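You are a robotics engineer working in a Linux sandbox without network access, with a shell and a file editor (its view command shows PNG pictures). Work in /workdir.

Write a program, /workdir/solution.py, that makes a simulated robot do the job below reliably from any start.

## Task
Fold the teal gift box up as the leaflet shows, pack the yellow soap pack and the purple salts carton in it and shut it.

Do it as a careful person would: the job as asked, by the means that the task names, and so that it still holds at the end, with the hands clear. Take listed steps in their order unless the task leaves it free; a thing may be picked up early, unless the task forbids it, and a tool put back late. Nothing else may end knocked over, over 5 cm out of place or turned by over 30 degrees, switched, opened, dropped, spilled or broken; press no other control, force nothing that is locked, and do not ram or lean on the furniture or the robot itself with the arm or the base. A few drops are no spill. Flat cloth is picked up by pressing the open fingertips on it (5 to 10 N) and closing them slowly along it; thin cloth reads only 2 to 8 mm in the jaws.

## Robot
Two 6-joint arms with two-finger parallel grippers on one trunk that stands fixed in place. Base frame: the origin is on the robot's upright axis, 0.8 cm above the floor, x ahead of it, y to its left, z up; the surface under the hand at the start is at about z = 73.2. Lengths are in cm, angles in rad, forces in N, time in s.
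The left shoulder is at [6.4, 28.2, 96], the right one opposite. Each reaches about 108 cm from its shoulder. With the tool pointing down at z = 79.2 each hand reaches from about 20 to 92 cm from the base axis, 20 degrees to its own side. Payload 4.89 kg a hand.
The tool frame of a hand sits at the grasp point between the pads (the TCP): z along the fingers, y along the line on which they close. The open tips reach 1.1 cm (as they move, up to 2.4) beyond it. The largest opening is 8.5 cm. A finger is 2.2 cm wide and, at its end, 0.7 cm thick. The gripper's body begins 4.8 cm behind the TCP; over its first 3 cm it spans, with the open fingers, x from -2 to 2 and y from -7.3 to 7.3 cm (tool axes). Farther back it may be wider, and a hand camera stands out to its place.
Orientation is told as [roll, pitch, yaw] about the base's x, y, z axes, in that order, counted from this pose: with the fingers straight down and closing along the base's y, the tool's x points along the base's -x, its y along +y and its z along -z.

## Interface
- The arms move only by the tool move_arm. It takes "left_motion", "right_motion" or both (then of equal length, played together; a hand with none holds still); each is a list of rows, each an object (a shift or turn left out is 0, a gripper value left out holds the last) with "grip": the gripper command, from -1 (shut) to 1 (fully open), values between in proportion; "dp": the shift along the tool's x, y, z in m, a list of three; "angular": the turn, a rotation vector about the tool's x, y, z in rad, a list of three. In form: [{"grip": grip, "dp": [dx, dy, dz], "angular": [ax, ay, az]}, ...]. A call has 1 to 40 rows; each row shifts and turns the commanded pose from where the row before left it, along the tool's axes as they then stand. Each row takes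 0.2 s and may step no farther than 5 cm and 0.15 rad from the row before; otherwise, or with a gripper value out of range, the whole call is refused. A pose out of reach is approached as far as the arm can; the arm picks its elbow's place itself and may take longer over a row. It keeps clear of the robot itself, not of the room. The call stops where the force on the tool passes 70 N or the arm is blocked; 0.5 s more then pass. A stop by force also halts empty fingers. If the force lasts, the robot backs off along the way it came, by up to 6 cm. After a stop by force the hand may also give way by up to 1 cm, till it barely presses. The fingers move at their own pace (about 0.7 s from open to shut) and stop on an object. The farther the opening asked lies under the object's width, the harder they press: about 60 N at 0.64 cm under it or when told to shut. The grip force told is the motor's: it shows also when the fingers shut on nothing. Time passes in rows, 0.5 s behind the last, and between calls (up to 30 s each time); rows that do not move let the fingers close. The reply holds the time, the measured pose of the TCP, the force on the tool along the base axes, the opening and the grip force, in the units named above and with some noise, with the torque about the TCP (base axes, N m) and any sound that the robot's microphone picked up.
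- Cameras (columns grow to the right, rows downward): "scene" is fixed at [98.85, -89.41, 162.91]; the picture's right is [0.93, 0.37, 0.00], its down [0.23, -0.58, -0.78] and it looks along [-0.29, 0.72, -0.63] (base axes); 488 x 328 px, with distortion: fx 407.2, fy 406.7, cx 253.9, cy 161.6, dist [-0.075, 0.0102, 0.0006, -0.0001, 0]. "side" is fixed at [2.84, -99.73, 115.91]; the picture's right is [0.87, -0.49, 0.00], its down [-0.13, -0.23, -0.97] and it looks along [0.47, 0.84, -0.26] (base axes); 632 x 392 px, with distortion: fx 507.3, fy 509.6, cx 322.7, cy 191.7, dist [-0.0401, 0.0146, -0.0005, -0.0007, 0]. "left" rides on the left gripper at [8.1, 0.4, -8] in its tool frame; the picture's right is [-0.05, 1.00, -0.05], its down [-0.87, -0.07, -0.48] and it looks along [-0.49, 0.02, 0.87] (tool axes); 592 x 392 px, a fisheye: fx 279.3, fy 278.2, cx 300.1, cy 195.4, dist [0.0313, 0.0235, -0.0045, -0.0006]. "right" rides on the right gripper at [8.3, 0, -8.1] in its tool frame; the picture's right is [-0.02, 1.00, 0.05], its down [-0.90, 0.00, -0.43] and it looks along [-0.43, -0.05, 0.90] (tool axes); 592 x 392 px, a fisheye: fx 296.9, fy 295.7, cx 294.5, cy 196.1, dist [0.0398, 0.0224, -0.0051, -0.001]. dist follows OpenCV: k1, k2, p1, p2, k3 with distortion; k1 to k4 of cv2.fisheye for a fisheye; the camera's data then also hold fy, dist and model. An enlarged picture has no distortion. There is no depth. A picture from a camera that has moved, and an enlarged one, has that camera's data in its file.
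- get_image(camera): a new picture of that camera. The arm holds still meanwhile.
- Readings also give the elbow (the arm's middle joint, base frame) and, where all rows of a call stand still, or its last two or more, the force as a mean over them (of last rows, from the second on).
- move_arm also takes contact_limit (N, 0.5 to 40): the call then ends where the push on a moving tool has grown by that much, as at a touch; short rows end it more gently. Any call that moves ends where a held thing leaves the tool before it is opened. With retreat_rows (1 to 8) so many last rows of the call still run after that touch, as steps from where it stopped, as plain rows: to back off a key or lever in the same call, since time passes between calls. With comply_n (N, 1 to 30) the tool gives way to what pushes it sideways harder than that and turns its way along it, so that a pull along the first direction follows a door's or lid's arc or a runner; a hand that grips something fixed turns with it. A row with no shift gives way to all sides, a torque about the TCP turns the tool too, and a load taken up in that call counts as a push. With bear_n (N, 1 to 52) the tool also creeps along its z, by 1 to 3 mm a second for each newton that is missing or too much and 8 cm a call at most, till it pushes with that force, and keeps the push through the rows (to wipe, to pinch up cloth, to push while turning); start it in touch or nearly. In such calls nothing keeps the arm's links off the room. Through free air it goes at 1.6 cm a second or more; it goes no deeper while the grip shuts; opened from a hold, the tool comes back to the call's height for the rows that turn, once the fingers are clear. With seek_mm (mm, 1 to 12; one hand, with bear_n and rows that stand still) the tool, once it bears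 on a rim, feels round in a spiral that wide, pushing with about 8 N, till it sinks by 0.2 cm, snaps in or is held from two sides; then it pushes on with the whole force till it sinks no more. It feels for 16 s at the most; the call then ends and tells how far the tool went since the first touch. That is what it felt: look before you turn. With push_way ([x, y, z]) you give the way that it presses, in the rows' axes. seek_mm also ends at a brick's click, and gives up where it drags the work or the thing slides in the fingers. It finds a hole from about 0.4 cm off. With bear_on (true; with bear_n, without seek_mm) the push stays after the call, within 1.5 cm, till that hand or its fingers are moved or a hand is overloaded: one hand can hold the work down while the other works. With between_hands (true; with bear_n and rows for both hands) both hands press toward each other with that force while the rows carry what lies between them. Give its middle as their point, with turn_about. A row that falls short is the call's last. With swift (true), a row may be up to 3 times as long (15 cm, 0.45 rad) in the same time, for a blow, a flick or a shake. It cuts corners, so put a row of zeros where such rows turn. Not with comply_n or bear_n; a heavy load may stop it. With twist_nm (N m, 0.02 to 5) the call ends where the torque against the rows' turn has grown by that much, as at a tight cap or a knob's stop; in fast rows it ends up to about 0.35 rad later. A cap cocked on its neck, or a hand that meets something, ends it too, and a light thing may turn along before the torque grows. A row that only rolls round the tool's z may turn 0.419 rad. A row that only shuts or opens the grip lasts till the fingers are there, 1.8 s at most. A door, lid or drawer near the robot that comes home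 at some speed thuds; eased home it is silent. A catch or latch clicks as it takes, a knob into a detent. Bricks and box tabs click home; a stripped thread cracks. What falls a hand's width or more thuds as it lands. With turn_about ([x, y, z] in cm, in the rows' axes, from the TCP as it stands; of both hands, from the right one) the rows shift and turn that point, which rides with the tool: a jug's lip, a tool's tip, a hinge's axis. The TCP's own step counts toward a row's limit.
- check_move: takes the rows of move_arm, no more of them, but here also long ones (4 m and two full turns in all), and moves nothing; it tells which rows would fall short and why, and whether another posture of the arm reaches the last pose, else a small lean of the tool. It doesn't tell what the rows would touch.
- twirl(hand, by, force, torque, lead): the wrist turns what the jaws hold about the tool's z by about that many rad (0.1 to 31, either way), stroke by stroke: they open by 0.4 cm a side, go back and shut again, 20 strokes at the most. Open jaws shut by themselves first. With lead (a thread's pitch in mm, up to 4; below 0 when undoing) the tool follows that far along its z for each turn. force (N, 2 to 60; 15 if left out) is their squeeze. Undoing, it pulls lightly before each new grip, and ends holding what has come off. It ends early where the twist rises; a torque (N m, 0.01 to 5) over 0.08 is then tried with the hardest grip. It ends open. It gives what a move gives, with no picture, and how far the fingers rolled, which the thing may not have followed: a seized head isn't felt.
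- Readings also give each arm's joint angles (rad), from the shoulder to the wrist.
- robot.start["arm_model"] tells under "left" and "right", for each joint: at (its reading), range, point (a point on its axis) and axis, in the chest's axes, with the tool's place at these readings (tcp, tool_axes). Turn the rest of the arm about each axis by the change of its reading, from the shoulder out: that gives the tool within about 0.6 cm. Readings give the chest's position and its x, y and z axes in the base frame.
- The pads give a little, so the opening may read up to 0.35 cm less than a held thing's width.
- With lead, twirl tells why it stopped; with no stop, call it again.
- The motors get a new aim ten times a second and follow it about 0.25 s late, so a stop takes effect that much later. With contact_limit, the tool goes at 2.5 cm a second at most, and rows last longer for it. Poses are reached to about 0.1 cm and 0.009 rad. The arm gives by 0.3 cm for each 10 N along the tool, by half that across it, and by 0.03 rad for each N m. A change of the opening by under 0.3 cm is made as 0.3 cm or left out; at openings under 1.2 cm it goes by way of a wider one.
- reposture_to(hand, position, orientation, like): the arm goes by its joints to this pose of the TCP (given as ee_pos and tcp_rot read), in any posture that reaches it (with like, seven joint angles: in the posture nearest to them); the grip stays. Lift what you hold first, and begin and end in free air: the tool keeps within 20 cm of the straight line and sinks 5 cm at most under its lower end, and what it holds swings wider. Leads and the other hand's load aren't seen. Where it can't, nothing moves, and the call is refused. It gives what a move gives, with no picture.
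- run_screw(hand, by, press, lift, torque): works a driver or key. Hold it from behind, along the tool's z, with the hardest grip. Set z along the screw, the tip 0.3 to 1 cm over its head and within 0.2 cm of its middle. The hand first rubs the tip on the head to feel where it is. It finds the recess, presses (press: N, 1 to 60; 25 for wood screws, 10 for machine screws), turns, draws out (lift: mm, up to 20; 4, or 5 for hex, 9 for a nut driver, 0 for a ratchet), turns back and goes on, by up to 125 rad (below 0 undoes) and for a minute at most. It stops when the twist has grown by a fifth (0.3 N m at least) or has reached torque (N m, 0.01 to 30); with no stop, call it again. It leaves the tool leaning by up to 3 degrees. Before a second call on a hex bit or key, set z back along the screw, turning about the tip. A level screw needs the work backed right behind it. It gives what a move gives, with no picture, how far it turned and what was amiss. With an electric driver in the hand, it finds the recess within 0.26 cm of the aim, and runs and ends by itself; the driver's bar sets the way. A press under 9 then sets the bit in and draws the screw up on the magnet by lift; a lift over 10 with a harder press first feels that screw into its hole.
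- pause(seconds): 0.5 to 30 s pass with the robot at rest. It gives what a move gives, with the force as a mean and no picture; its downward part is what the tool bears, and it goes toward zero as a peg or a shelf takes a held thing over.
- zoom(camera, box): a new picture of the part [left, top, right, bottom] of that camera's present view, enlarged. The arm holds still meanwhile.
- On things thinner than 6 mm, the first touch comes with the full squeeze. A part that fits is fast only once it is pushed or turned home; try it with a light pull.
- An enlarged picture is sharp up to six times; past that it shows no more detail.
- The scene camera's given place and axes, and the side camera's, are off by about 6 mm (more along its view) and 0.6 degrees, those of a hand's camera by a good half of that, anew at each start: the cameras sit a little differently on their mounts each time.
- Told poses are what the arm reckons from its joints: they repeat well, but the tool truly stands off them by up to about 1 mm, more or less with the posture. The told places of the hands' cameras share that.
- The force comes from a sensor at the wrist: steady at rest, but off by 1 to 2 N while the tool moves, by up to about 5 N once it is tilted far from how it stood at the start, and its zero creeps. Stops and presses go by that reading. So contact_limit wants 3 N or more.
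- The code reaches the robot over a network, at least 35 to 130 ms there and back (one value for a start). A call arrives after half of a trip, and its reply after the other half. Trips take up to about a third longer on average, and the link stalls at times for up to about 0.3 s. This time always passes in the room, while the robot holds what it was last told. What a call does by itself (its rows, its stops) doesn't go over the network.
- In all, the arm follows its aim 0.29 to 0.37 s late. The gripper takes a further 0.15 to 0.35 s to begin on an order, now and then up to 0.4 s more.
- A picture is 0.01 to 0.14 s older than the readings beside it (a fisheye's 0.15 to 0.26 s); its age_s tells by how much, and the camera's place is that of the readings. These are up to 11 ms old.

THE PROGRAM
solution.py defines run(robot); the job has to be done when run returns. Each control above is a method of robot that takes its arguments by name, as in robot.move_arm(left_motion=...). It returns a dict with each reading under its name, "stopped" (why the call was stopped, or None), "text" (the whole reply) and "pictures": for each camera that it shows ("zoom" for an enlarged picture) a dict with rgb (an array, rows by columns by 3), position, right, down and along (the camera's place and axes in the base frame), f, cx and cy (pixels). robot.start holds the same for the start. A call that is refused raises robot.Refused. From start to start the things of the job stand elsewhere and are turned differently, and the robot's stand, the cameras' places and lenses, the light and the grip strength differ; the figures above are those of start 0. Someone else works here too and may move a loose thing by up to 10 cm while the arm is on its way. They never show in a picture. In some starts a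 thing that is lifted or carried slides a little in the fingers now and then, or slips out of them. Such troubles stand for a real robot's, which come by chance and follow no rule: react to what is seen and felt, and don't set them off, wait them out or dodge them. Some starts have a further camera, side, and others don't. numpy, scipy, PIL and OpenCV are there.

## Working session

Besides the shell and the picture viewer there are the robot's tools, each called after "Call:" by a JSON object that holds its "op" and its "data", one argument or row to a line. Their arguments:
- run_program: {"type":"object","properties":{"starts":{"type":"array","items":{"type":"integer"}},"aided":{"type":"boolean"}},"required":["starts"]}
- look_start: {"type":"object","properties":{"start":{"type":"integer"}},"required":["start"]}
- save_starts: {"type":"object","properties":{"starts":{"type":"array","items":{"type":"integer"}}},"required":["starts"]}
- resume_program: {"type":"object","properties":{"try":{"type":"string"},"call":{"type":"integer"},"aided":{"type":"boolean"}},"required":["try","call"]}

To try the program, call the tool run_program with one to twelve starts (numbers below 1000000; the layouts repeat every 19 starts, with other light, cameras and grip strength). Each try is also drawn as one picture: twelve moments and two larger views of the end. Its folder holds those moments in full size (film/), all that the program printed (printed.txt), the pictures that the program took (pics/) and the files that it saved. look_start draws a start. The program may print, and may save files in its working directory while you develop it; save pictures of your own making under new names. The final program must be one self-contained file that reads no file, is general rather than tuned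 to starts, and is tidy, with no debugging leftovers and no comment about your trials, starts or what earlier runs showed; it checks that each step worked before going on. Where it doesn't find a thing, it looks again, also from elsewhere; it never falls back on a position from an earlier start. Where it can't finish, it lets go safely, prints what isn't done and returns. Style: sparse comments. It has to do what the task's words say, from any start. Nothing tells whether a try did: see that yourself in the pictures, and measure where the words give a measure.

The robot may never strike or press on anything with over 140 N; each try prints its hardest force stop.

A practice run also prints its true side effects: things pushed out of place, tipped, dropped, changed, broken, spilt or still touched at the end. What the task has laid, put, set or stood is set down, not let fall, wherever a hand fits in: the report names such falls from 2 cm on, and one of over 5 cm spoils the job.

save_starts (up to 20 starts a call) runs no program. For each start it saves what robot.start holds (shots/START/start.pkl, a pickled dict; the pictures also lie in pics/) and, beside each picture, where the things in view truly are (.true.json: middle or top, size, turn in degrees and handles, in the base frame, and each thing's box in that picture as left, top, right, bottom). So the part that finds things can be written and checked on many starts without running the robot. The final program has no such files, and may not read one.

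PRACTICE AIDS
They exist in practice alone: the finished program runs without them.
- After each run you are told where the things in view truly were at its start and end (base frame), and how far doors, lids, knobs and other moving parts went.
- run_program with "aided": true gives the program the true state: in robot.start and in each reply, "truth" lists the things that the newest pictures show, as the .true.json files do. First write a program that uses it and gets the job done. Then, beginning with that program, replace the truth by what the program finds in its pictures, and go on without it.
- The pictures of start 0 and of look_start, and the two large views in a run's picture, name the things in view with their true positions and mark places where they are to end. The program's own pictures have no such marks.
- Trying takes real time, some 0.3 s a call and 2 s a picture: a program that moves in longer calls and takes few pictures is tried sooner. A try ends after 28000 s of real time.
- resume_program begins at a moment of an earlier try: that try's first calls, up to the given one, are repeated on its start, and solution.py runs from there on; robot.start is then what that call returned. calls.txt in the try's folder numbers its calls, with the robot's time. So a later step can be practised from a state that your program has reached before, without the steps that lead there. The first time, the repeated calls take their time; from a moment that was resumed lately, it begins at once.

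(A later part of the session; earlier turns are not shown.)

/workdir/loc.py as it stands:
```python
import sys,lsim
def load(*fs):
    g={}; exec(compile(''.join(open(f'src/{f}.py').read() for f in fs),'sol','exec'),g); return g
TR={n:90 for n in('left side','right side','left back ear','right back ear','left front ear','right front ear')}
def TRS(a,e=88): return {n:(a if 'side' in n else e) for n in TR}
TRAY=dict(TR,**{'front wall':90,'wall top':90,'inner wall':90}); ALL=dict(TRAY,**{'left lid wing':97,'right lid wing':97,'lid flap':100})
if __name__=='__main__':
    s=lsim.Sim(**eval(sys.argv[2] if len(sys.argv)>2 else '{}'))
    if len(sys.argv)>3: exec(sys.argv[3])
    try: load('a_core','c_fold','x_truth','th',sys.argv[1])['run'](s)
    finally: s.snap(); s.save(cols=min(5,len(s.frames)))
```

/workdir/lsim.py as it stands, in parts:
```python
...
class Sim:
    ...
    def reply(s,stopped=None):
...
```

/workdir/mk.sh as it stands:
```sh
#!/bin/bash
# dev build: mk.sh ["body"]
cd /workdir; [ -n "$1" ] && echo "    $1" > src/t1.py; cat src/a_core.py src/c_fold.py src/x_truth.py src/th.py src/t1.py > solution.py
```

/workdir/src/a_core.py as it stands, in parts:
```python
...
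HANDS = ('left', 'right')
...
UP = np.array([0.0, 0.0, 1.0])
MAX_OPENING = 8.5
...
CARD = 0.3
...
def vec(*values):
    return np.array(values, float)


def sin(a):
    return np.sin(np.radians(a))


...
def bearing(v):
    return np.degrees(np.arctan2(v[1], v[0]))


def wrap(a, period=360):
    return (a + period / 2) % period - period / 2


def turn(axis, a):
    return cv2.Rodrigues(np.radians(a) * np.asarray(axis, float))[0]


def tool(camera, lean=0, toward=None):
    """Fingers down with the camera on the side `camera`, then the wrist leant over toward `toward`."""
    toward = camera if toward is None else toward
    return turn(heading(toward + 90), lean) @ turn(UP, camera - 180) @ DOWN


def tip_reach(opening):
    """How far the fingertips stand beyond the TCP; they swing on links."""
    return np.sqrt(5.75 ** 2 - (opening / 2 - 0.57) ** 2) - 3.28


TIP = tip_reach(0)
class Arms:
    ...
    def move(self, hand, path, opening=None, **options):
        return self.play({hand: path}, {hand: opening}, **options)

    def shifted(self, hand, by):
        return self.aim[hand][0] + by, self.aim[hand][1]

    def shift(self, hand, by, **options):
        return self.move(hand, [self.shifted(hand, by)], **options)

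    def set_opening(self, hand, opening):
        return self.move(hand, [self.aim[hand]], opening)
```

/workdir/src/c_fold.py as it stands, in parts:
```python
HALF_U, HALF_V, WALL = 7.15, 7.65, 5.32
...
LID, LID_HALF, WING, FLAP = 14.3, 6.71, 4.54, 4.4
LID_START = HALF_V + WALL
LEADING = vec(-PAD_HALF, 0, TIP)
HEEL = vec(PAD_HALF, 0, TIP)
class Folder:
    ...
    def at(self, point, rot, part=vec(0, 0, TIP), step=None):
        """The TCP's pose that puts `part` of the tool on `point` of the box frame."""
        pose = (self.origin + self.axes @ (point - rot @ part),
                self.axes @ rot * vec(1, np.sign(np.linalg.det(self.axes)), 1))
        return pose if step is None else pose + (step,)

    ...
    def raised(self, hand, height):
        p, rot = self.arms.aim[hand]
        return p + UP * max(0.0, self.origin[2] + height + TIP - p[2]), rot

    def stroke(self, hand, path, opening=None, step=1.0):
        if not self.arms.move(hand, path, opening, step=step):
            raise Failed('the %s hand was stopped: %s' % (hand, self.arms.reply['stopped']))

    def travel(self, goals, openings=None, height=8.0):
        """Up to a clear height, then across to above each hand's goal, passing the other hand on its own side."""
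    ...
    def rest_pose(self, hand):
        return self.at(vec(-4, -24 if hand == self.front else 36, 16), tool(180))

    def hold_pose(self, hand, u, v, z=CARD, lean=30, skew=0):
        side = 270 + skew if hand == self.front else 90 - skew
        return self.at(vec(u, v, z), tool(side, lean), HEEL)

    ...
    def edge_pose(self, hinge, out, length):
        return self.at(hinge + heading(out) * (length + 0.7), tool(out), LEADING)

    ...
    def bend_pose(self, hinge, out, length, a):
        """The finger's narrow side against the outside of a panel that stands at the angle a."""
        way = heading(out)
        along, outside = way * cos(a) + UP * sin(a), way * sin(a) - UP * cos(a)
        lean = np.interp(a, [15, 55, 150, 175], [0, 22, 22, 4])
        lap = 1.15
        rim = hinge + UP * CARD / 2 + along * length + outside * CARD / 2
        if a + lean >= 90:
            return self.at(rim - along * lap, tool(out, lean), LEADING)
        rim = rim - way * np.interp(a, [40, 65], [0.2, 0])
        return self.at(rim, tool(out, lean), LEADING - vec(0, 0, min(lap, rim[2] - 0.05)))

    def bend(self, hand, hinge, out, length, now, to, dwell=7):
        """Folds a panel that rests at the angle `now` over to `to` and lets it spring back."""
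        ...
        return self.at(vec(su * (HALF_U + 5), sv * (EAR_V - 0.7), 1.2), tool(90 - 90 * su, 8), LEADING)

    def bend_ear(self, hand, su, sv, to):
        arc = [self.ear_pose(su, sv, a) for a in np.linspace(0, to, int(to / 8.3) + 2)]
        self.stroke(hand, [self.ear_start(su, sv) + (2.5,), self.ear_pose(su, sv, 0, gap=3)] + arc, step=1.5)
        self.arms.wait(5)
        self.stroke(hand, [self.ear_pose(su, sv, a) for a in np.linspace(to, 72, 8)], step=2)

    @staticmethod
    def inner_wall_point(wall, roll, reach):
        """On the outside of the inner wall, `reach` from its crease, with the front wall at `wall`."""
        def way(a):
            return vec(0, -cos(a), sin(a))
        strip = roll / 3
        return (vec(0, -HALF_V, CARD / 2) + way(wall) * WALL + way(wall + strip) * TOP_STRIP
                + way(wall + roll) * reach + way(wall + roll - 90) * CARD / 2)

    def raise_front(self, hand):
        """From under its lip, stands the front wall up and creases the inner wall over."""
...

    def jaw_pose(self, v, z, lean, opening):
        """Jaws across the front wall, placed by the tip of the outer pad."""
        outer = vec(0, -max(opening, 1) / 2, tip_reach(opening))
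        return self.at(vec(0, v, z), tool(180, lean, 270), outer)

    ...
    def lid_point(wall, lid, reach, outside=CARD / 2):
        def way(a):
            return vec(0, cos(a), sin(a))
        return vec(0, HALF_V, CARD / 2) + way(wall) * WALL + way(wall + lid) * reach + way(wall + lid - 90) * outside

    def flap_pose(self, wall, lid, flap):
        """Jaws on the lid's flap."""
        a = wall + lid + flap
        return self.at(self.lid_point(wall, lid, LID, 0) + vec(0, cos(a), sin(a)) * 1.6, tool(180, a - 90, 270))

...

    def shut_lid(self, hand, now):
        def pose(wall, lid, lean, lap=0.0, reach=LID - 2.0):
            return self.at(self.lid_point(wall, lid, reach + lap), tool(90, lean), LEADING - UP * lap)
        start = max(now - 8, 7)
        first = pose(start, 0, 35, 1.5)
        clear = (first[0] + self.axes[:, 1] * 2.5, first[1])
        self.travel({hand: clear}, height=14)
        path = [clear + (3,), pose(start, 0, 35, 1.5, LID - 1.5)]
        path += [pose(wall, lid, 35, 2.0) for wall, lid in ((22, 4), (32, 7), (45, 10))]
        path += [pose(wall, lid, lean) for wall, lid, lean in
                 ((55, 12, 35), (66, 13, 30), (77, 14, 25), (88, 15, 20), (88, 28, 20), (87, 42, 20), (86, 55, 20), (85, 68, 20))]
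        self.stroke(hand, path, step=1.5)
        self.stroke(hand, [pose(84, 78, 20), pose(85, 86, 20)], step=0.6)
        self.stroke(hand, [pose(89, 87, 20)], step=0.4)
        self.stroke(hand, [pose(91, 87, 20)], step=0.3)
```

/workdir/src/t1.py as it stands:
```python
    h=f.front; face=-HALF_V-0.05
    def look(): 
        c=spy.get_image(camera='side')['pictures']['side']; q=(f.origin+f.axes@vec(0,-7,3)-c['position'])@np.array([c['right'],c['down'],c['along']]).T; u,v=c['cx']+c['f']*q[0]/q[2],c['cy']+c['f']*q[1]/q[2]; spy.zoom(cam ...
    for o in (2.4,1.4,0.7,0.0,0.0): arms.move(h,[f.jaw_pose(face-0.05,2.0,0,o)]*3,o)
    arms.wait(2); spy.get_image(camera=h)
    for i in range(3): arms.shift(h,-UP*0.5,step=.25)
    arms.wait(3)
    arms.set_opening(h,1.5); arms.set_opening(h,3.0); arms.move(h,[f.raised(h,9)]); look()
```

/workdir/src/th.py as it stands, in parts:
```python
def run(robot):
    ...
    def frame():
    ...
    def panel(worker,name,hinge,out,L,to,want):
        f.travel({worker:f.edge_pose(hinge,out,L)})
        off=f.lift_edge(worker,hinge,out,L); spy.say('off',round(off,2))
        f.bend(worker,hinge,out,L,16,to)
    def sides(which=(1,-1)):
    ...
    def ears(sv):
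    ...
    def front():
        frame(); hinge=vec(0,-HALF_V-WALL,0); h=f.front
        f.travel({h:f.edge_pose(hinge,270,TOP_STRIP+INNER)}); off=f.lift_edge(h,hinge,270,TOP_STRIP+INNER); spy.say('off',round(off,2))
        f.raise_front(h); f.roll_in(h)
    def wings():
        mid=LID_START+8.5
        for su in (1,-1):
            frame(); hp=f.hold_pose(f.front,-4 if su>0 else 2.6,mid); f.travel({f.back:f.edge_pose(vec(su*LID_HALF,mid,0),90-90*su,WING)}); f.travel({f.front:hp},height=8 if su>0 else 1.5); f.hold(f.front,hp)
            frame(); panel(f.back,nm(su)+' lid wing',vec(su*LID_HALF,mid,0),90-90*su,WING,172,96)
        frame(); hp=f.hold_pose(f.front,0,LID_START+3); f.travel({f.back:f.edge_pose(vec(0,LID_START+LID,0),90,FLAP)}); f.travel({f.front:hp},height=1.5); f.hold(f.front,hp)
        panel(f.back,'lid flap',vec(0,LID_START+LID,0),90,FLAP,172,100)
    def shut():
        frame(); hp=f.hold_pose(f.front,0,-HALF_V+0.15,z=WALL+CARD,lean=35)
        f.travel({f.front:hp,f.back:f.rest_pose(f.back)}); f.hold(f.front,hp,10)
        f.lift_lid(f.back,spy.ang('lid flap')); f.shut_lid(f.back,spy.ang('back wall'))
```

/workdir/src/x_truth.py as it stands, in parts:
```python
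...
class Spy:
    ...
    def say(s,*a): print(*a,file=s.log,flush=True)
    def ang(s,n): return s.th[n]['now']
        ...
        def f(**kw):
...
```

View /workdir/pics/a.png

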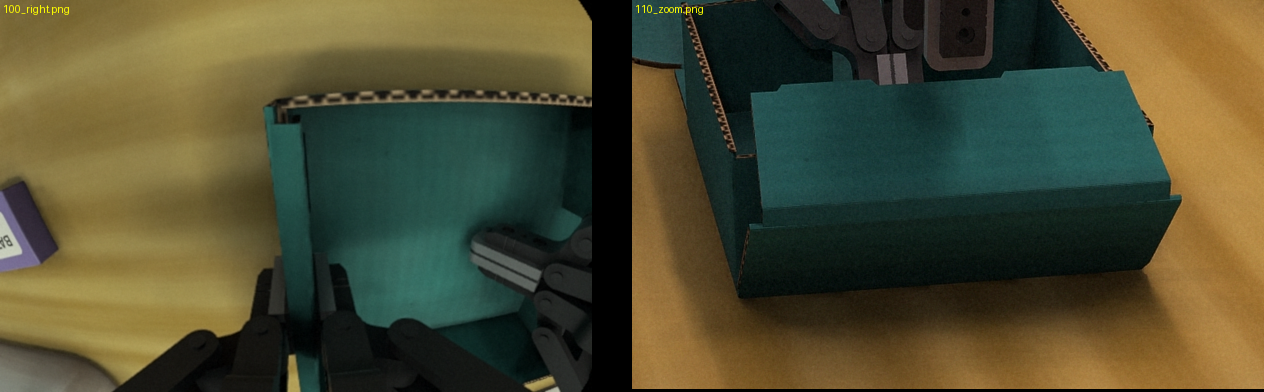

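```bash
cd /workdir && python3 - <<'E'
s=open('src/c_fold.py').read()
s=s.replace("[15, 55, 150, 175], [0, 22, 22, 4]","[15, 55, 165, 187], [0, 22, 22, 0]")
a=s.index("    def jaw_pose"); b=s.index("    @staticmethod\n    def lid_point")
s=s[:a]+'''    def jaw_pose(self, v, z, lean, opening, toward=270):
        """Jaws across the front wall, placed by the tip of the outer pad."""
        outer = vec(0, -max(opening, 1) / 2, tip_reach(opening))
        return self.at(vec(-3, v, z), tool(180, lean, toward), outer)

    def roll_in(self, hand):
        """Takes the front wall between the jaws and folds the inner wall down over the ears."""
        path = [self.jaw_pose(v, z, 42, 5.2) for v, z in ((-21, 3.2), (-15.5, 4.2), (-12, 4.4), (-9.5, 3.9), (FACE, 3.7))]
        self.travel({hand: path[0]}, {hand: 5.2})
        self.stroke(hand, path, step=1.4)
        self.stroke(hand, [self.jaw_pose(FACE, 3.7, 42, 3.8)] * 2
                    + [self.jaw_pose(FACE, z, lean, 3.8) for z, lean in ((3.5, 28), (3.2, 14), (2.8, 0))], 3.8)
        for opening in (2.4, 1.5):
            self.arms.move(hand, [self.jaw_pose(FACE - 0.05, 2.2, 0, opening)] * 3, opening)
        self.arms.move(hand, [self.jaw_pose(FACE - 0.05, 2.2, lean, 1.5, 180) for lean in (8, 16, 24, 32)])
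        self.arms.move(hand, [self.jaw_pose(FACE - 0.05, 2.2, 32, 1, 180)] * 3, 0.9)

    def seat_tabs(self, hand):
        p, rot = self.at(vec(3, -HALF_V + 0.5, WALL + 0.6), tool(90, 8, 0))
        self.travel({hand: (p, rot)}, height=9)
        self.stroke(hand, [(p + UP * 0.5, rot)])
        for i in range(6):
            self.arms.shift(hand, -UP * 0.55, step=0.3)

'''+s[b:]
s=s.replace("LEADING = ","FACE = -HALF_V - 0.05\nLEADING = ",1)
a=s.index("    def shut_lid")
s=s[:a]+'''    def lid_pose(self, wall, lid, lean=20, lap=0.0, reach=LID - 2.5):
        return self.at(self.lid_point(wall, lid, reach + lap), tool(90, lean), LEADING - UP * lap)

    def swing_lid(self, hand, now):
        start = max(now - 8, 7)
        first = self.lid_pose(start, 0, 35, 1.5, LID - 1.5)
        clear = (first[0] + self.axes[:, 1] * 2, first[1])
        self.travel({hand: clear}, height=14)
        path = [clear + (3,), first] + [self.lid_pose(wall, lid, 35, 2.5) for wall, lid in ((22, 4), (32, 7), (45, 10))]
        path += [self.lid_pose(wall, lid, lean) for wall, lid, lean in
                 ((55, 12, 35), (66, 13, 30), (77, 14, 25), (88, 15, 20), (89, 28, 20), (89, 40, 20), (89, 50, 20))]
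        self.stroke(hand, path, step=1.8)

    def tuck(self):
        def guide(v, z):
            return self.at(vec(0, v, z), tool(270, 35), LEADING)
        self.stroke(self.front, [guide(-6, 7.5), guide(-9.5, 7.8)])
        self.stroke(self.back, [self.lid_pose(89, 60), self.lid_pose(89, 68)])
        self.stroke(self.front, [guide(-5.7, 7.5)], step=0.6)
        self.stroke(self.back, [self.lid_pose(89, 77)], step=0.5)
        self.stroke(self.front, [guide(-12, 8)], step=2)
        self.stroke(self.back, [self.lid_pose(90, 84), self.lid_pose(91, 89), self.lid_pose(91, 92), self.lid_pose(91, 95)], step=0.4)


'''
open('src/c_fold.py','w').write(s)
s=open('src/th.py').read()
s=s.replace("f.raise_front(h); f.roll_in(h)","f.raise_front(h); f.roll_in(h); seat()\n    def seat():\n        f.seat_tabs(f.back); arms.set_opening(f.front,3); arms.move(f.back,[f.raised(f.back,9)]); arms.move(f.front,[f.raised(f.front,9)])")
s=s.replace("f.bend(worker,hinge,out,L,16,to)","f.bend(worker,hinge+vec(0,2.5,0)*('wing' in name),out,L,16,to)").replace("LID_START+8.5","LID_START+8").replace("FLAP,172","FLAP,184")
s=s.replace("f.shut_lid(f.back,spy.ang('back wall'))","f.swing_lid(f.back,spy.ang('back wall')); f.tuck(); arms.move(f.back,[f.raised(f.back,16)])")
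s=s.replace("f.travel({f.back:f.edge_pose(vec(su*LID_HALF,mid,0),90-90*su,WING)}); f.travel","f.travel({f.back:f.edge_pose(vec(su*LID_HALF,mid,0),90-90*su,WING)}); f.travel")
open('src/th.py','w').write(s)
E
echo "    hp=f.hold_pose(f.back,0,3); f.travel({f.back:hp}); f.hold(f.back,hp); front(); wings(); shut()" > src/t1.py
python3 loc.py t1 "dict(angles=TRS(89),strong={'wall top':1.1})" 2>&1 | tail -n +11 | sed -E 's/ [A-Za-z ]+\/[LR] (front|back) ear [0-9]+,?//g; s/ [LR] front ear.wall top [0-9]+,?//g' | cut -c1-150
```

```text
10 roll_in t=31 Lfe=90 Rfe=90 F=87 T=5 I=73 w=5.21  ~ inner wall/R_pad 1, front wall/R_pad 3
11 roll_in t=33 F=89 T=12 I=122 rF=-0,0,3 w=3.8  ~ inner wall/R_pad 4 GAP(1.7, 'L_blk', 'R_cpla')
12 roll_in t=34 Ls=90 Rs=90 F=90 T=22 I=132 rF=-0,3,4 w=2.41  ~ inner wall/R_pad 8 GAP(2.6, 'L_blk', 'R_cpla')
13 roll_in t=35 T=43 I=125 rF=-0,3,1 w=1.54  ~ front wall/R_pad 11, inner wall/R_pad 16 GAP(3.1, 'L_blk', 'R_cpla')
14 roll_in t=37 T=47 I=123 box=58.0,-5.9,0 rF=-2,3,2 w=1.52  ~ front wall/R_pad 2, inner wall/R_pad 5 GAP(3.3, 'L_blk', 'R_cpla')
15 roll_in t=38 T=59 I=120 w=0.94  ~ front wall/R_pad 5, inner wall/R_pad 10
16 travel t=39 I=119  ~ front wall/R_pad 4, inner wall/R_pad 4 GAP(3.1, 'L_cplb', 'R_blk')
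17 seat_tabs t=40 T=60  ~ front wall/R_pad 4, inner wall/R_pad 4 GAP(2.6, 'L_cplb', 'R_blk')
18 seat_tabs t=41 T=61 I=118  ~ front wall/R_pad 4, inner wall/R_pad 4, wall top/L_pad 5 GAP(2.4, 'L_cplb', 'R_blk')
19 seat_tabs t=42 T=66 I=113 lF=0,0,12  ~ front wall/R_pad 4, wall top/L_pad 14, inner wall/R_pad 3 GAP(2.4, 'L_cplb', 'R_blk')
20 seat_tabs t=43 T=90 I=90 box=58.1,-5.9,0 lF=0,1,18 !! sound: a click  ~ front wall/R_pad 5, wall top/L_pad 21, inner wall/R_pad 6, GAP(2.2, 'L_cplb
21 seat_tabs t=44 lF=0,1,29  ~ front wall/R_pad 6, wall top/L_pad 32, inner wall/R_pad 6 GAP(2.2, 'L_cplb', 'R_blk')
22 seat_tabs t=45 lF=0,1,40  ~ front wall/R_pad 7, wall top/L_pad 43, inner wall/R_pad 5 GAP(2.2, 'L_cplb', 'R_blk')
23 seat_tabs t=46 Ls=91 Rs=91 lF=0,1,50  ~ front wall/R_pad 7, wall top/L_pad 56, inner wall/R_pad 7 GAP(2.2, 'L_cplb', 'R_blk')
24 seat t=47 box=58.1,-5.9,-0 w=3.0  ~ wall top/L_pad 54 GAP(2.2, 'L_cplb', 'R_blk')
25 seat t=48  ~ GAP(2.7, 'L_cplb', 'R_blk')
26 seat t=49 w=3.0  ~ GAP(2.1, 'L_cplb', 'R_blk')
27 travel t=51  ~ GAP(3.4, 'L_cplb', 'R_blk')
28 travel t=53  ~
29 hold t=55 rF=-0,-0,22  ~
30 travel t=56  ~
31 lift_edge t=59 box=58.0,-5.9,0 lF=10,0,1  ~ table/L_pad 4, R lid wing/L_pad 11
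32 lift_edge t=62 Rw=45 box=57.9,-5.9,0 lF=10,0,6  ~ table/L_pad 1, R lid wing/L_pad 14
off 0.1
33 bend t=67 Rw=165 lF=-0,-0,7  ~ R lid wing/L_pad 11 GAP(2.8, 'L_cpla', 'R_cplb')
34 bend t=74 lF=-0,-0,7 rF=-2,0,22  ~ R lid wing/L_pad 4 GAP(2.8, 'L_cpla', 'R_cplb')
35 bend t=76 Rw=97  ~ R lid wing/L_pad 8 GAP(2.8, 'L_cpla', 'R_cplb')
36 travel t=79  ~ GAP(2.2, 'L_folb', 'R_cpla')
37 travel t=81  ~ GAP(1.9, 'L_folb', 'R_cpla')
38 hold t=82 rF=0,-0,22  ~
39 travel t=83  ~
40 lift_edge t=86 box=58.0,-5.9,0 lF=-9,0,1  ~ table/L_pad 4, L lid wing/L_pad 11 GAP(3.4, 'L_blk', 'R_cpla')
41 lift_edge t=89 Lw=45 box=58.1,-5.9,-0 lF=-10,1,6  ~ table/L_pad 1, L lid wing/L_pad 14 GAP(3.4, 'L_blk', 'R_cpla')
off 0.08
42 bend t=94 Lw=165 lF=-1,0,7  ~ L lid wing/L_pad 7 GAP(1.5, 'L_cplb', 'R_cpla')
43 bend t=101 lF=-1,0,7 rF=2,-0,21  ~ L lid wing/L_pad 5 GAP(1.5, 'L_cplb', 'R_cpla')
44 bend t=103 Lw=97  ~ L lid wing/L_pad 7 GAP(1.5, 'L_cplb', 'R_cpla')
45 travel t=105  ~
46 travel t=107  ~
47 hold t=108 rF=0,-0,21  ~
48 travel t=109  ~
49 lift_edge t=112 box=58.1,-6.0,0 lF=0,9,1  ~ table/L_pad 4, lid flap/L_pad 11
50 lift_edge t=115 fl=40 box=58.1,-6.3,0 lF=-3,8,4  ~ table/L_pad 1, lid flap/L_pad 14
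off 0.07
51 bend t=121 fl=177 box=57.9,-6.4,0 lF=-1,-3,7  ~ lid flap/L_pad 10 GAP(3.9, 'L_blk', 'R_blk')
52 bend t=128 box=57.8,-6.4,0 lF=-1,-3,7 rF=-2,-1,21  ~ lid flap/L_pad 6 GAP(3.9, 'L_blk', 'R_blk')
53 bend t=130 fl=104 box=57.8,-6.4,-0  ~ lid flap/L_pad 10 GAP(3.9, 'L_blk', 'R_blk')
54 travel t=132  ~
55 hold t=134 rF=0,-0,10  ~ wall top/R_pad 15
56 travel t=136 w=3.0  ~ wall top/R_pad 10
57 lift_lid t=137 w=3.0  ~ wall top/R_pad 10
58 lift_lid t=138 w=0.29  ~ wall top/R_pad 10, lid flap/L_pad 35
59 lift_lid t=143 B=20 box=57.8,-6.5,-0 w=0.28  ~ R side/wall top 1, wall top/R_pad 12, lid flap/L_pad 40
60 lift_lid t=144 B=15 lid=-1 w=3.0  ~ wall top/R_pad 10
61 lift_lid t=145 w=3.0  ~ wall top/R_pad 10
62 travel t=147  ~ wall top/R_pad 10
63 swing_lid t=154 Lbe=90 Rbe=90 B=90 lid=48  ~ L side/wall top 1, R side/wall top 1, wall top/R_pad 12, table/L_pad 28, lid/L_pad 1, lid/L_fola 1
64 tuck t=156 lid=47 box=57.8,-6.7,-0  ~ lid/L_pad 1
65 tuck t=157 lid=66  ~ lid/L_pad 1
66 tuck t=159 fl=115  ~ lid/L_pad 1, lid flap/R_pad 1 GAP(3.8, 'L_pada', 'R_pada')
67 tuck t=161 lid=75 fl=129 box=57.7,-6.7,-0 lF=-1,2,5  ~ lid/L_pad 4, lid flap/R_pad 3 GAP(2.6, 'L_pada', 'R_pada')
68 tuck t=162 lid=76 fl=104  ~ lid/L_pad 1 GAP(3.8, 'L_pada', 'R_pada')
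69 tuck t=165 lid=93 box=57.4,-6.8,0 lF=-9,-0,28 !! sound: a click  ~ L back ear/lid 11, base/L lid wing 10, base/R lid wing 11
70 shut t=166 lid=90 box=57.6,-6.8,0  ~
```

```bash
cd /workdir && python3 - <<'E'
s=open('src/c_fold.py').read()
a=s.index("    def flap_pose"); b=s.index("    def lid_pose")
s=s[:a]+'''    def wing_pose(self, wall):
        """Jaws on the near wing, with the lid and the back wall raised as one."""
        swing, hinge = turn((1, 0, 0), wall), vec(0, HALF_V, CARD / 2)
        point = vec(-LID_HALF + 2.2 * sin(7), WALL + 8, 2.2)
        return self.at(hinge + swing @ point, swing @ turn((0, 1, 0), 7) @ tool(90, 28))

    def lift_lid(self, hand):
        """Lifts the lid by a wing till the back crease keeps it off the table."""
        grasp = self.wing_pose(0)
        self.travel({hand: grasp}, {hand: 3.5})
        self.stroke(hand, [grasp], step=2)
        self.arms.set_opening(hand, 0)
        self.stroke(hand, [self.wing_pose(wall) for wall in (3, 10, 18, 26, 34, 42, 50, 58, 62, 62, 62, 54, 46, 38, 31)], step=2.5)
        self.arms.set_opening(hand, 3.0)
        self.stroke(hand, [self.arms.shifted(hand, -self.arms.aim[hand][1][:, 2] * 6)], step=2)

'''+s[b:]
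a=s.index("    def swing_lid"); b=s.index("        path += [self.lid_pose(wall, lid, lean) for")
s=s[:a]+'''    def swing_lid(self, hand):
        first = self.lid_pose(18, 0, 35, 2.5)
        clear = (first[0] + self.axes[:, 1] * 1.5, first[1])
        self.travel({hand: clear}, height=19)
        path = [clear + (4,), first] + [self.lid_pose(wall, lid, 35, 2.5) for wall, lid in ((32, 3), (45, 8))]
'''+s[b:]
s=s.replace("guide(-5.7, 7.5)","guide(-6.0, 7.5)")
open('src/c_fold.py','w').write(s)
s=open('src/th.py').read()
s=s.replace("f.lift_lid(f.back,spy.ang('lid flap'))","f.lift_lid(f.back)").replace("f.swing_lid(f.back,spy.ang('back wall')); f.tuck()","f.swing_lid(f.back); f.stroke=stepwise; f.tuck()")
open('src/th.py','w').write(s)
E
echo "    shut()" > src/t1.py
python3 loc.py t1 "dict(angles=ALL)" 2>&1 | tail -n +3 | sed -E 's/ [A-Za-z ]+\/[LR] (front|back) ear [0-9]+,?//g; s/ [LR] front ear.wall top [0-9]+,?//g' | cut -c1-150
./mk.sh "h=f.front; arms.move(h,[f.jaw_pose(FACE,2.8,0,3.8)]); [arms.move(h,[f.jaw_pose(FACE-.05,2.2,0,o)]*3,o) for o in (2.4,1.5)]; arms.move(h,[f.jaw_pose(FACE-.05,2.2,l,1.5,180) for l in (8,16,24,32)]); arms.move(h,[f.jaw_pose(FACE-.05,2.2,32,1,180)]*3,.9); resync(f.back); seat(); wings(); shut()"
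```

```text
3 travel t=7 w=3.5  ~ wall top/R_pad 10
4 lift_lid t=8 w=3.5  ~ wall top/R_pad 10
5 lift_lid t=9 w=0.29  ~ wall top/R_pad 10, L lid wing/L_pad 55
6 lift_lid t=12 B=30 lid=1 box=58.0,-6.0,-0 w=0.29  ~ wall top/R_pad 12, L lid wing/L_pad 61, L side/wall top 1, R side/wall top 1
7 lift_lid t=13 B=22 lid=-1 w=3.0  ~ wall top/R_pad 10
8 lift_lid t=14 w=3.0  ~ wall top/R_pad 10
9 travel t=16  ~ wall top/R_pad 10
10 swing_lid t=23 B=90 lid=48  ~ wall top/R_pad 12, lid/L_folb 1, lid/L_pad 1,
11 stepwise t=24 box=58.0,-6.2,-0  ~ lid/L_pad 1
12 stepwise t=25  ~ lid/L_pad 1
13 stepwise t=26 lid=58  ~ lid/L_pad 1
14 stepwise t=27 lid=66  ~ lid/L_pad 1
15 stepwise t=28 fl=110  ~ lid/L_pad 1, lid flap/R_pad 1
16 stepwise t=30 lid=75 fl=119 box=58.0,-6.2,0 lF=-1,2,4  ~ lid flap/R_pad 3 GAP(2.8, 'L_pada', 'R_pada')
17 stepwise t=31 lid=76 fl=100  ~ lid/L_pad 1
18 stepwise t=33 lid=90 box=58.0,-6.3,0 !! sound: a click  ~ lid/L_pad 1
19 stepwise t=34 lid=93 box=57.9,-6.4,0 lF=-1,1,4  ~ L back ear/lid 11, base/L lid wing 2, base/R lid wing 2
20 stepwise t=35 box=57.8,-6.4,0 lF=-5,0,16  ~ base/L lid wing 5, base/R lid wing 5, L back ear/lid 11,
21 stepwise t=36 box=57.6,-6.3,0 lF=-9,-0,28  ~ base/L lid wing 11, base/R lid wing 11, L back ear/lid 11,
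22 shut t=37 lid=90 box=57.8,-6.3,0  ~
```

Call:
{"op": "resume_program", "data": {
  "try": "017_start17",
  "call": 63,
  "aided": true
}}

```text
start 17: the program crashed; ended at 308 s after 41 calls; force stops 1, the hardest at 101 N; side effects: gift lid is still touched; gift flap is still touched; picture: runs/019_start17/film.png
truly, at the start (base frame, cm): teal gift box middle [65.7, 1.5, 74.5], turned 0.0 degrees; yellow soap pack middle [55.1, 37.6, 75.3], turned -71.0 degrees; teal gift box inside top [65.7, 1.7, 74.7], turned 0.0 degrees; purple salts carton middle [57.9, -28.4, 75.3], turned -80.0 degrees; teal gift box left lid wing middle [56.9, 21.9, 74.5], turned to 0.0 degrees (shut 90.0, open 0.0); teal gift box lid middle [65.6, 21.6, 74.5], turned to 0.0 degrees (shut 90.0, open 0.0); teal gift box lid flap middle [65.6, 30.9, 74.5], turned to 0.0 degrees (shut 90.0, open 0.0); teal gift box left back ear middle [55.9, 11.7, 74.5], turned to 0.0 degrees (shut 90.0, open 0.0); teal gift box back wall middle [65.7, 11.8, 74.5], turned to -0.0 degrees (shut 90.0, open 0.0); teal gift box left front ear middle [56.0, -8.8, 74.5], turned to -0.0 degrees (shut 90.0, open 0.0); teal gift box right lid wing middle [74.3, 22.0, 74.5], turned to 0.0 degrees (shut 90.0, open 0.0); teal gift box inner wall middle [65.8, -14.8, 74.5], turned to 0.0 degrees (shut 90.0, open 0.0); teal gift box wall top middle [65.8, -11.8, 74.5], turned to -0.0 degrees (shut 90.0, open 0.0); teal gift box front wall middle [65.8, -8.8, 74.5], turned to -0.0 degrees (shut 90.0, open 0.0); teal gift box right back ear middle [75.5, 11.8, 74.5], turned to 0.0 degrees (shut 90.0, open 0.0); teal gift box left side middle [55.9, 1.4, 74.5], turned to -0.0 degrees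 (shut 90.0, open 0.0)
truly, at the end (base frame, cm): teal gift box middle [59.3, -0.2, 74.5], turned 1.0 degrees; yellow soap pack middle [55.9, 39.4, 75.3], turned -85.0 degrees; teal gift box inside top [59.3, -0.1, 74.7], turned 1.0 degrees; purple salts carton middle [57.9, -28.4, 75.3], turned -80.0 degrees; teal gift box lid flap middle [58.8, 29.2, 74.6], turned to 1.2 degrees (shut 90.0, open 0.0); teal gift box lid middle [59.0, 19.9, 74.6], turned to 0.0 degrees (shut 90.0, open 0.0); teal gift box back wall middle [59.1, 10.1, 74.5], turned to -0.0 degrees (shut 90.0, open 0.0); teal gift box right lid wing middle [65.3, 20.3, 76.6], turned to 98.6 degrees (shut 90.0, open 0.0); teal gift box left lid wing middle [52.5, 20.1, 76.6], turned to 98.0 degrees (shut 90.0, open 0.0); teal gift box right back ear middle [63.4, 7.2, 77.2], turned to 88.4 degrees (shut 90.0, open 0.0); teal gift box left back ear middle [54.9, 7.2, 77.2], turned to 85.8 degrees (shut 90.0, open 0.0); teal gift box right side middle [66.5, -0.1, 77.2], turned to 89.5 degrees (shut 90.0, open 0.0); teal gift box left side middle [52.1, -0.4, 77.2], turned to 89.5 degrees (shut 90.0, open 0.0); towel middle [72.5, 50.2, 77.0], its own corners [[73.8, 41.0, 74.7], [78.7, 50.2, 74.7], [76.8, 61.8, 74.7], [67.8, 42.1, 77.7]], 20% lying open; teal gift box inner wall middle [59.4, -7.2, 77.2], turned to 88.0 degrees (shut 90.0, open 0.0); teal gift box wall top middle [59.5, -7.6, 79.8], turned to 91.2 degrees (shut 90.0, open 0.0)
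truly, parts that move: teal gift box left lid wing turns from 90 (shut) to 0 (open) degrees: 0 at the start, 0 to 165 on the way, 98 at the end; teal gift box lid turns from 90 (shut) to 0 (open) degrees: 0 at the start, -0.5 to 0 on the way, 0 at the end; teal gift box lid flap turns from 90 (shut) to 0 (open) degrees: 0 at the start, 0 to 1.2 on the way, 1.2 at the end; teal gift box left back ear turns from 90 (shut) to 0 (open) degrees: 0 at the start, 0 to 85.8 on the way, 85.8 at the end; teal gift box back wall turns from 90 (shut) to 0 (open) degrees: -0 at the start, -1.7 to 0.2 on the way, -0 at the end; teal gift box left front ear turns from 90 (shut) to 0 (open) degrees: -0 at the start, -0 to 91.1 on the way, 89.6 at the end; teal gift box right lid wing turns from 90 (shut) to 0 (open) degrees: 0 at the start, 0 to 165.9 on the way, 98.6 at the end; teal gift box inner wall turns from 90 (shut) to 0 (open) degrees: 0 at the start, 0 to 122.8 on the way, 88 at the end
Traceback (most recent call last):
  File "solution.py", line 498, in run
    h=f.front; arms.move(h,[f.jaw_pose(FACE,2.8,0,3.8)]); [arms.move(h,[f.jaw_pose(FACE-.05,2.2,0,o)]*3,o) for o in (2.4,1.5)]; arms.move(h,[f.jaw_pose(FACE-.05,2.2,l,1.5,180) for l in (8,16,24,32)]); arms.move(h,[f.jaw_pose(FACE-.05,2.2,32,1,180)]*3,.9); resync(f.back); seat(); wings(); shut()
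                                                                                                                                                                                                                                                                                        ~~~~~^^
  File "solution.py", line 493, in wings
    panel(f.back,'lid flap',vec(0,LID_START+LID,0),90,FLAP,184,100)
    ~~~~~^^^^^^^^^^^^^^^^^^^^^^^^^^^^^^^^^^^^^^^^^^^^^^^^^^^^^^^^^^
  File "solution.py", line 465, in panel
    off=f.lift_edge(worker,hinge,out,L); spy.say('off',round(off,2))
  File "solution.py", line 268, in lift_edge
    self.stroke(hand, [self.at(hinge + way * (length + 0.7) + UP * 0.8, rot, LEADING, 3),
    ~~~~~~~~~~~^^^^^^^^^^^^^^^^^^^^^^^^^^^^^^^^^^^^^^^^^^^^^^^^^^^^^^^^^^^^^^^^^^^^^^^^^^
  File "solution.py", line 209, in stroke
    raise Failed('the %s hand was stopped: %s' % (hand, self.arms.reply['stopped']))
<run_path>.Failed: the left hand was stopped: stopped in row 11 (left hand): the force on the tool passed its limit at 101 N (the readings are from after the stop); the commanded pose is now the measured one
```

```bash
cd /workdir; cat runs/019_start17/log.txt | cut -c1-260
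```

```text
1 run t=208 Ls=87 Rs=86 Lfe=90 Rfe=90 Lbe=86 Rbe=88 F=90 T=42 I=94 box=59.1,-0.1,0 soap=55.1,37.6,75.3,-71 salts=57.9,-28.4,75.3,-80 rF=5,-1,1 w=3.87
2 run t=210 T=41 I=114 w=2.49
3 run t=212 Rs=87 T=44 I=123 box=59.1,-0.2,0 rF=1,3,0 w=1.71
4 run t=214 Ls=88 T=49 I=121 w=1.53 !! stopped in row 4 (right hand): the held thing left the tool; the commanded pose is now the measured one STOP
5 run t=215 Rs=88 F=91 T=56 I=122 w=0.99
6 resync t=216 F=90 T=58 I=121 box=58.9,-0.1,1 TILT1
7 resync t=217 T=59 I=120
8 travel t=220
9 seat_tabs t=222 T=60
10 seat_tabs t=223
11 seat_tabs t=224 B=-1 lF=-4,2,11
12 seat_tabs t=226 I=119 lF=-6,3,22
13 seat_tabs t=227 T=61 lF=-8,4,32
14 seat_tabs t=228 Ls=89 Rs=89 T=78 I=102 B=0 box=59.0,-0.1,1 lF=-10,7,40
15 seat_tabs t=229 T=85 I=96 lF=-13,8,50 !! heard: click, click
16 seat t=232 T=92 I=88 B=-2 box=59.1,-0.2,1 TILT1 w=3.0
17 seat t=233 Ls=90 Rs=90 T=91 B=0 box=59.1,-0.2,1
18 seat t=235 w=3.0
19 travel t=238
20 travel t=241
21 hold t=243 rF=-3,-3,20
22 travel t=245
23 lift_edge t=248 Rw=1 box=59.1,-0.1,1 lF=13,-0,0
24 lift_edge t=252 Rw=48 lF=9,0,4
off 0.23
25 bend t=258 Lw=1 Rw=166 box=59.2,-0.1,1 lF=2,-1,6
26 bend t=265 lF=2,-0,7 rF=-5,-2,20
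27 bend t=267 Rw=99
28 travel t=271
29 travel t=273 box=59.2,-0.2,1
30 hold t=275 rF=-5,-3,19
31 travel t=276
32 lift_edge t=279 Lw=0 box=59.4,-0.1,1 lF=-8,1,3
33 lift_edge t=283 Lw=40 box=59.6,-0.2,1 lF=-13,0,5
off -0.03
34 bend t=288 Lw=165 box=59.5,-0.1,1 lF=-2,-0,7
35 bend t=296 lF=-1,0,7 rF=6,1,16
36 bend t=298 Lw=98
37 travel t=300 box=59.5,-0.2,1
38 travel t=302 box=59.3,-0.2,1
39 hold t=304 box=59.4,-0.2,1 rF=-5,-3,20
40 travel t=305
41 lift_edge t=308 fl=1 box=59.3,-0.2,1 soap=55.9,39.4,75.3,-85 !! stops so far: 1, the hardest at 101 N | stopped in row 11 (left hand): the force on the tool passed its limit at 101 N (the readings are from after the stop); the commanded pose is now the meas
```

```bash
cd /workdir
cat > src/d_pack.py <<'E'
class Item:
    def __init__(self, name, place, yaw, size):
        self.name, self.place, self.yaw, self.size = name, np.array(place, float), yaw, size


class Packer:
    def __init__(self, folder):
        self.box, self.arms = folder, folder.arms

    def grip_pose(self, place, camera, size, depth):
        """Jaws across a pack that lies on `place`, their tips `depth` under its top."""
        return place + UP * (size[2] - depth + tip_reach(size[1])), tool(camera)

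    def squeeze(self, hand, width):
        """Closes by small steps, so that the pack is held no harder than it needs."""
        for opening in width - vec(0.15, 0.46, 0.77):
            self.arms.move(hand, [self.arms.aim[hand]] * 2, opening)
            if self.arms.reply[hand + '_grip_force'] > 10:
                return True
        return False

    def pick(self, hand, item):
        camera = 180 + wrap(item.yaw, 180)
        p, rot = self.grip_pose(item.place, camera, item.size, item.size[2] - 0.35)
        self.box.travel({hand: (p, rot)}, {hand: MAX_OPENING})
        self.box.stroke(hand, [(p + UP * 2.5, rot, 2.5), (p, rot, 0.8)])
        return self.squeeze(hand, item.size[1])

    def carry(self, hand, item, place, camera):
        p, rot = self.grip_pose(place, camera, item.size, item.size[2] - 0.35)
        up = self.box.raised(hand, 7.2)
        self.box.stroke(hand, [up + (1.5,), (vec(*p[:2], up[0][2]), rot, 3), (p + UP * 1.2, rot, 1.5), (p - UP * 0.1, rot, 0.4)])
        self.arms.set_opening(hand, item.size[1] + 0.7)

    def spot(self, v, z):
        return self.box.origin + self.box.axes @ vec(0, v, z)

    def pack_first(self, hand, item):
        box = self.box
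        self.carry(hand, item, self.spot(-0.2, CARD), bearing(-box.axes[:, 0]))
        side = 270 if hand == box.front else 90
        part = HEEL if hand == box.front else LEADING
        def pusher(v, z):
            return box.at(vec(0, v, z), tool(side), part - UP * (TIP - tip_reach(4)))
        behind = item.size[1] / 2 + 0.7
        box.stroke(hand, [box.raised(hand, 6.5)], step=2)
        box.travel({hand: pusher(behind, 1.2)}, {hand: 4}, height=6.5)
        end = PACK_FRONT + item.size[1]
        box.stroke(hand, [pusher(behind, 3.2) + (2,), pusher(behind, 1.2), pusher(end, 1.2) + (0.6,), pusher(end, 1.2), pusher(end + 0.5, 1.2), pusher(end + 0.5, 8) + (3,)])

    def pack_second(self, hand, item, first):
        box, camera = self.box, bearing(-self.box.axes[:, 0])
        self.carry(hand, item, self.spot(-1.2, CARD + first.size[2]), camera)
        def pose(v, z):
            return self.grip_pose(self.spot(v, z), camera, item.size, 0.55)
        top = CARD + first.size[2]
        box.stroke(hand, [pose(-1.2, top)])
        self.squeeze(hand, item.size[1])
        v = PACK_FRONT + first.size[1] + 0.3 + item.size[1] / 2
        box.stroke(hand, [pose(-1.2, top + 0.4), pose(v, top + 0.4), pose(v, top + 0.4), pose(v, top - item.size[2] + 0.6) + (0.4,)])
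        self.arms.set_opening(hand, item.size[1] + 0.4)
        box.stroke(hand, [box.raised(hand, 8)], step=2)


PACK_FRONT = -5.3
E
python3 - <<'E'
s=open('src/th.py').read()
s=s.replace("    nm=","""    pk=Packer(f)
    def item(n):
        t=spy.th[{'soap':'yellow soap pack','salts':'purple salts carton'}[n]]; return Item(n,[*t['centre'][:2],f.origin[2]],t['yaw'],t['size'])
    def pack():
        frame(); a,b=item('soap'),item('salts'); ha,hb=[HANDS[int(i.place[1]<0)] for i in(a,b)]
        f.travel({hb:f.rest_pose(hb)}); spy.say(pk.pick(ha,a),arms.reply[ha+'_grip_force']); pk.pack_first(ha,a); f.travel({ha:f.rest_pose(ha)}); frame()
        spy.say(pk.pick(hb,b),arms.reply[hb+'_grip_force']); pk.pack_second(hb,b,a)
    nm=""")
s=s.replace("        frame(); hp=f.hold_pose(f.front,0,LID_START+3)","    def flap():\n        frame(); hp=f.hold_pose(f.front,0,LID_START+3)")
open('src/th.py','w').write(s)
E
sed -i 's#src/c_fold.py#src/c_fold.py src/d_pack.py#' mk.sh; sed -i "s/'c_fold',/'c_fold','d_pack',/" loc.py
echo "    pack(); shut()" > src/t1.py
python3 loc.py t1 "dict(angles=ALL)" 2>&1 | sed -E 's/ [A-Za-z ]+\/[LR] (front) ear [0-9]+,?//g; s/ [LR] front ear.wall top [0-9]+,?//g' | cut -c1-150 | head -24
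```

```text
1 travel t=2 Ls=90 Rs=90 Lfe=90 Rfe=90 Lbe=90 Rbe=90 F=90 T=90 I=90 Lw=97 Rw=97 fl=100 box=58.0,-6.0,0 soap=60.0,42.0,75.4,20 salts=60.0,-42.0,75.3,60
2 travel t=4 Ls=91 Rs=91  ~
3 pick t=6  ~
4 squeeze t=7 w=5.8  ~ yellow soap pack/L_pad 28
True 14.039938527729646
5 carry t=14 soap=58.0,-6.2,75.7,0 w=5.8  ~ yellow soap pack/L_pad 28, base/yellow soap pack 6
6 carry t=14 w=6.5  ~ base/yellow soap pack 1,
7 pack_first t=16 w=6.5  ~ base/yellow soap pack 1,
8 travel t=18 w=4.0  ~ base/yellow soap pack 1,
9 pack_first t=22 box=58.0,-8.2,-0 soap=58.0,-8.4,75.7,-0 w=4.0  ~ base/yellow soap pack 2,
10 travel t=24  ~ base/yellow soap pack 1,
11 travel t=26  ~ base/yellow soap pack 1,
12 pick t=28  ~ base/yellow soap pack 1,
13 squeeze t=30 w=5.0  ~ base/yellow soap pack 1, purple salts carton/R_pad 28
True 14.039943511138745
14 carry t=35 salts=58.0,-9.4,77.7,-0 w=5.0  ~ base/yellow soap pack 7, purple salts carton/R_pad 28, purple salts carton/yellow soap pack 6
15 carry t=36 w=5.7  ~ base/yellow soap pack 2, purple salts carton/yellow soap pack 1
16 pack_second t=36 w=5.7  ~ base/yellow soap pack 2, purple salts carton/yellow soap pack 1
17 squeeze t=37 soap=58.0,-8.4,75.7,0 w=5.0  ~ base/yellow soap pack 2, purple salts carton/yellow soap pack 1, purple salts carton/R_pad 28
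18 pack_second t=40 salts=58.0,-4.8,77.6,-0 TILT3 rF=0,1,22 w=5.03  ~ base/yellow soap pack 28, purple salts carton/R_pad 36, purple salts carton/yell
19 pack_second t=41 box=58.0,-8.4,-0 soap=58.0,-8.7,75.7,0 salts=58.0,-4.8,77.3,-0 TILT23 w=5.4  ~ base/yellow soap pack 2, purple salts carton/yellow
20 pack_second t=42 salts=58.0,-4.7,77.0,-0 TILT40 w=5.4  ~ base/yellow soap pack 1, base/purple salts carton 1,
21 travel t=45  ~ base/yellow soap pack 1, base/purple salts carton 1,
22 hold t=46 rF=-0,-0,10  ~ base/yellow soap pack 1, base/purple salts carton 1, wall top/R_pad 15
```

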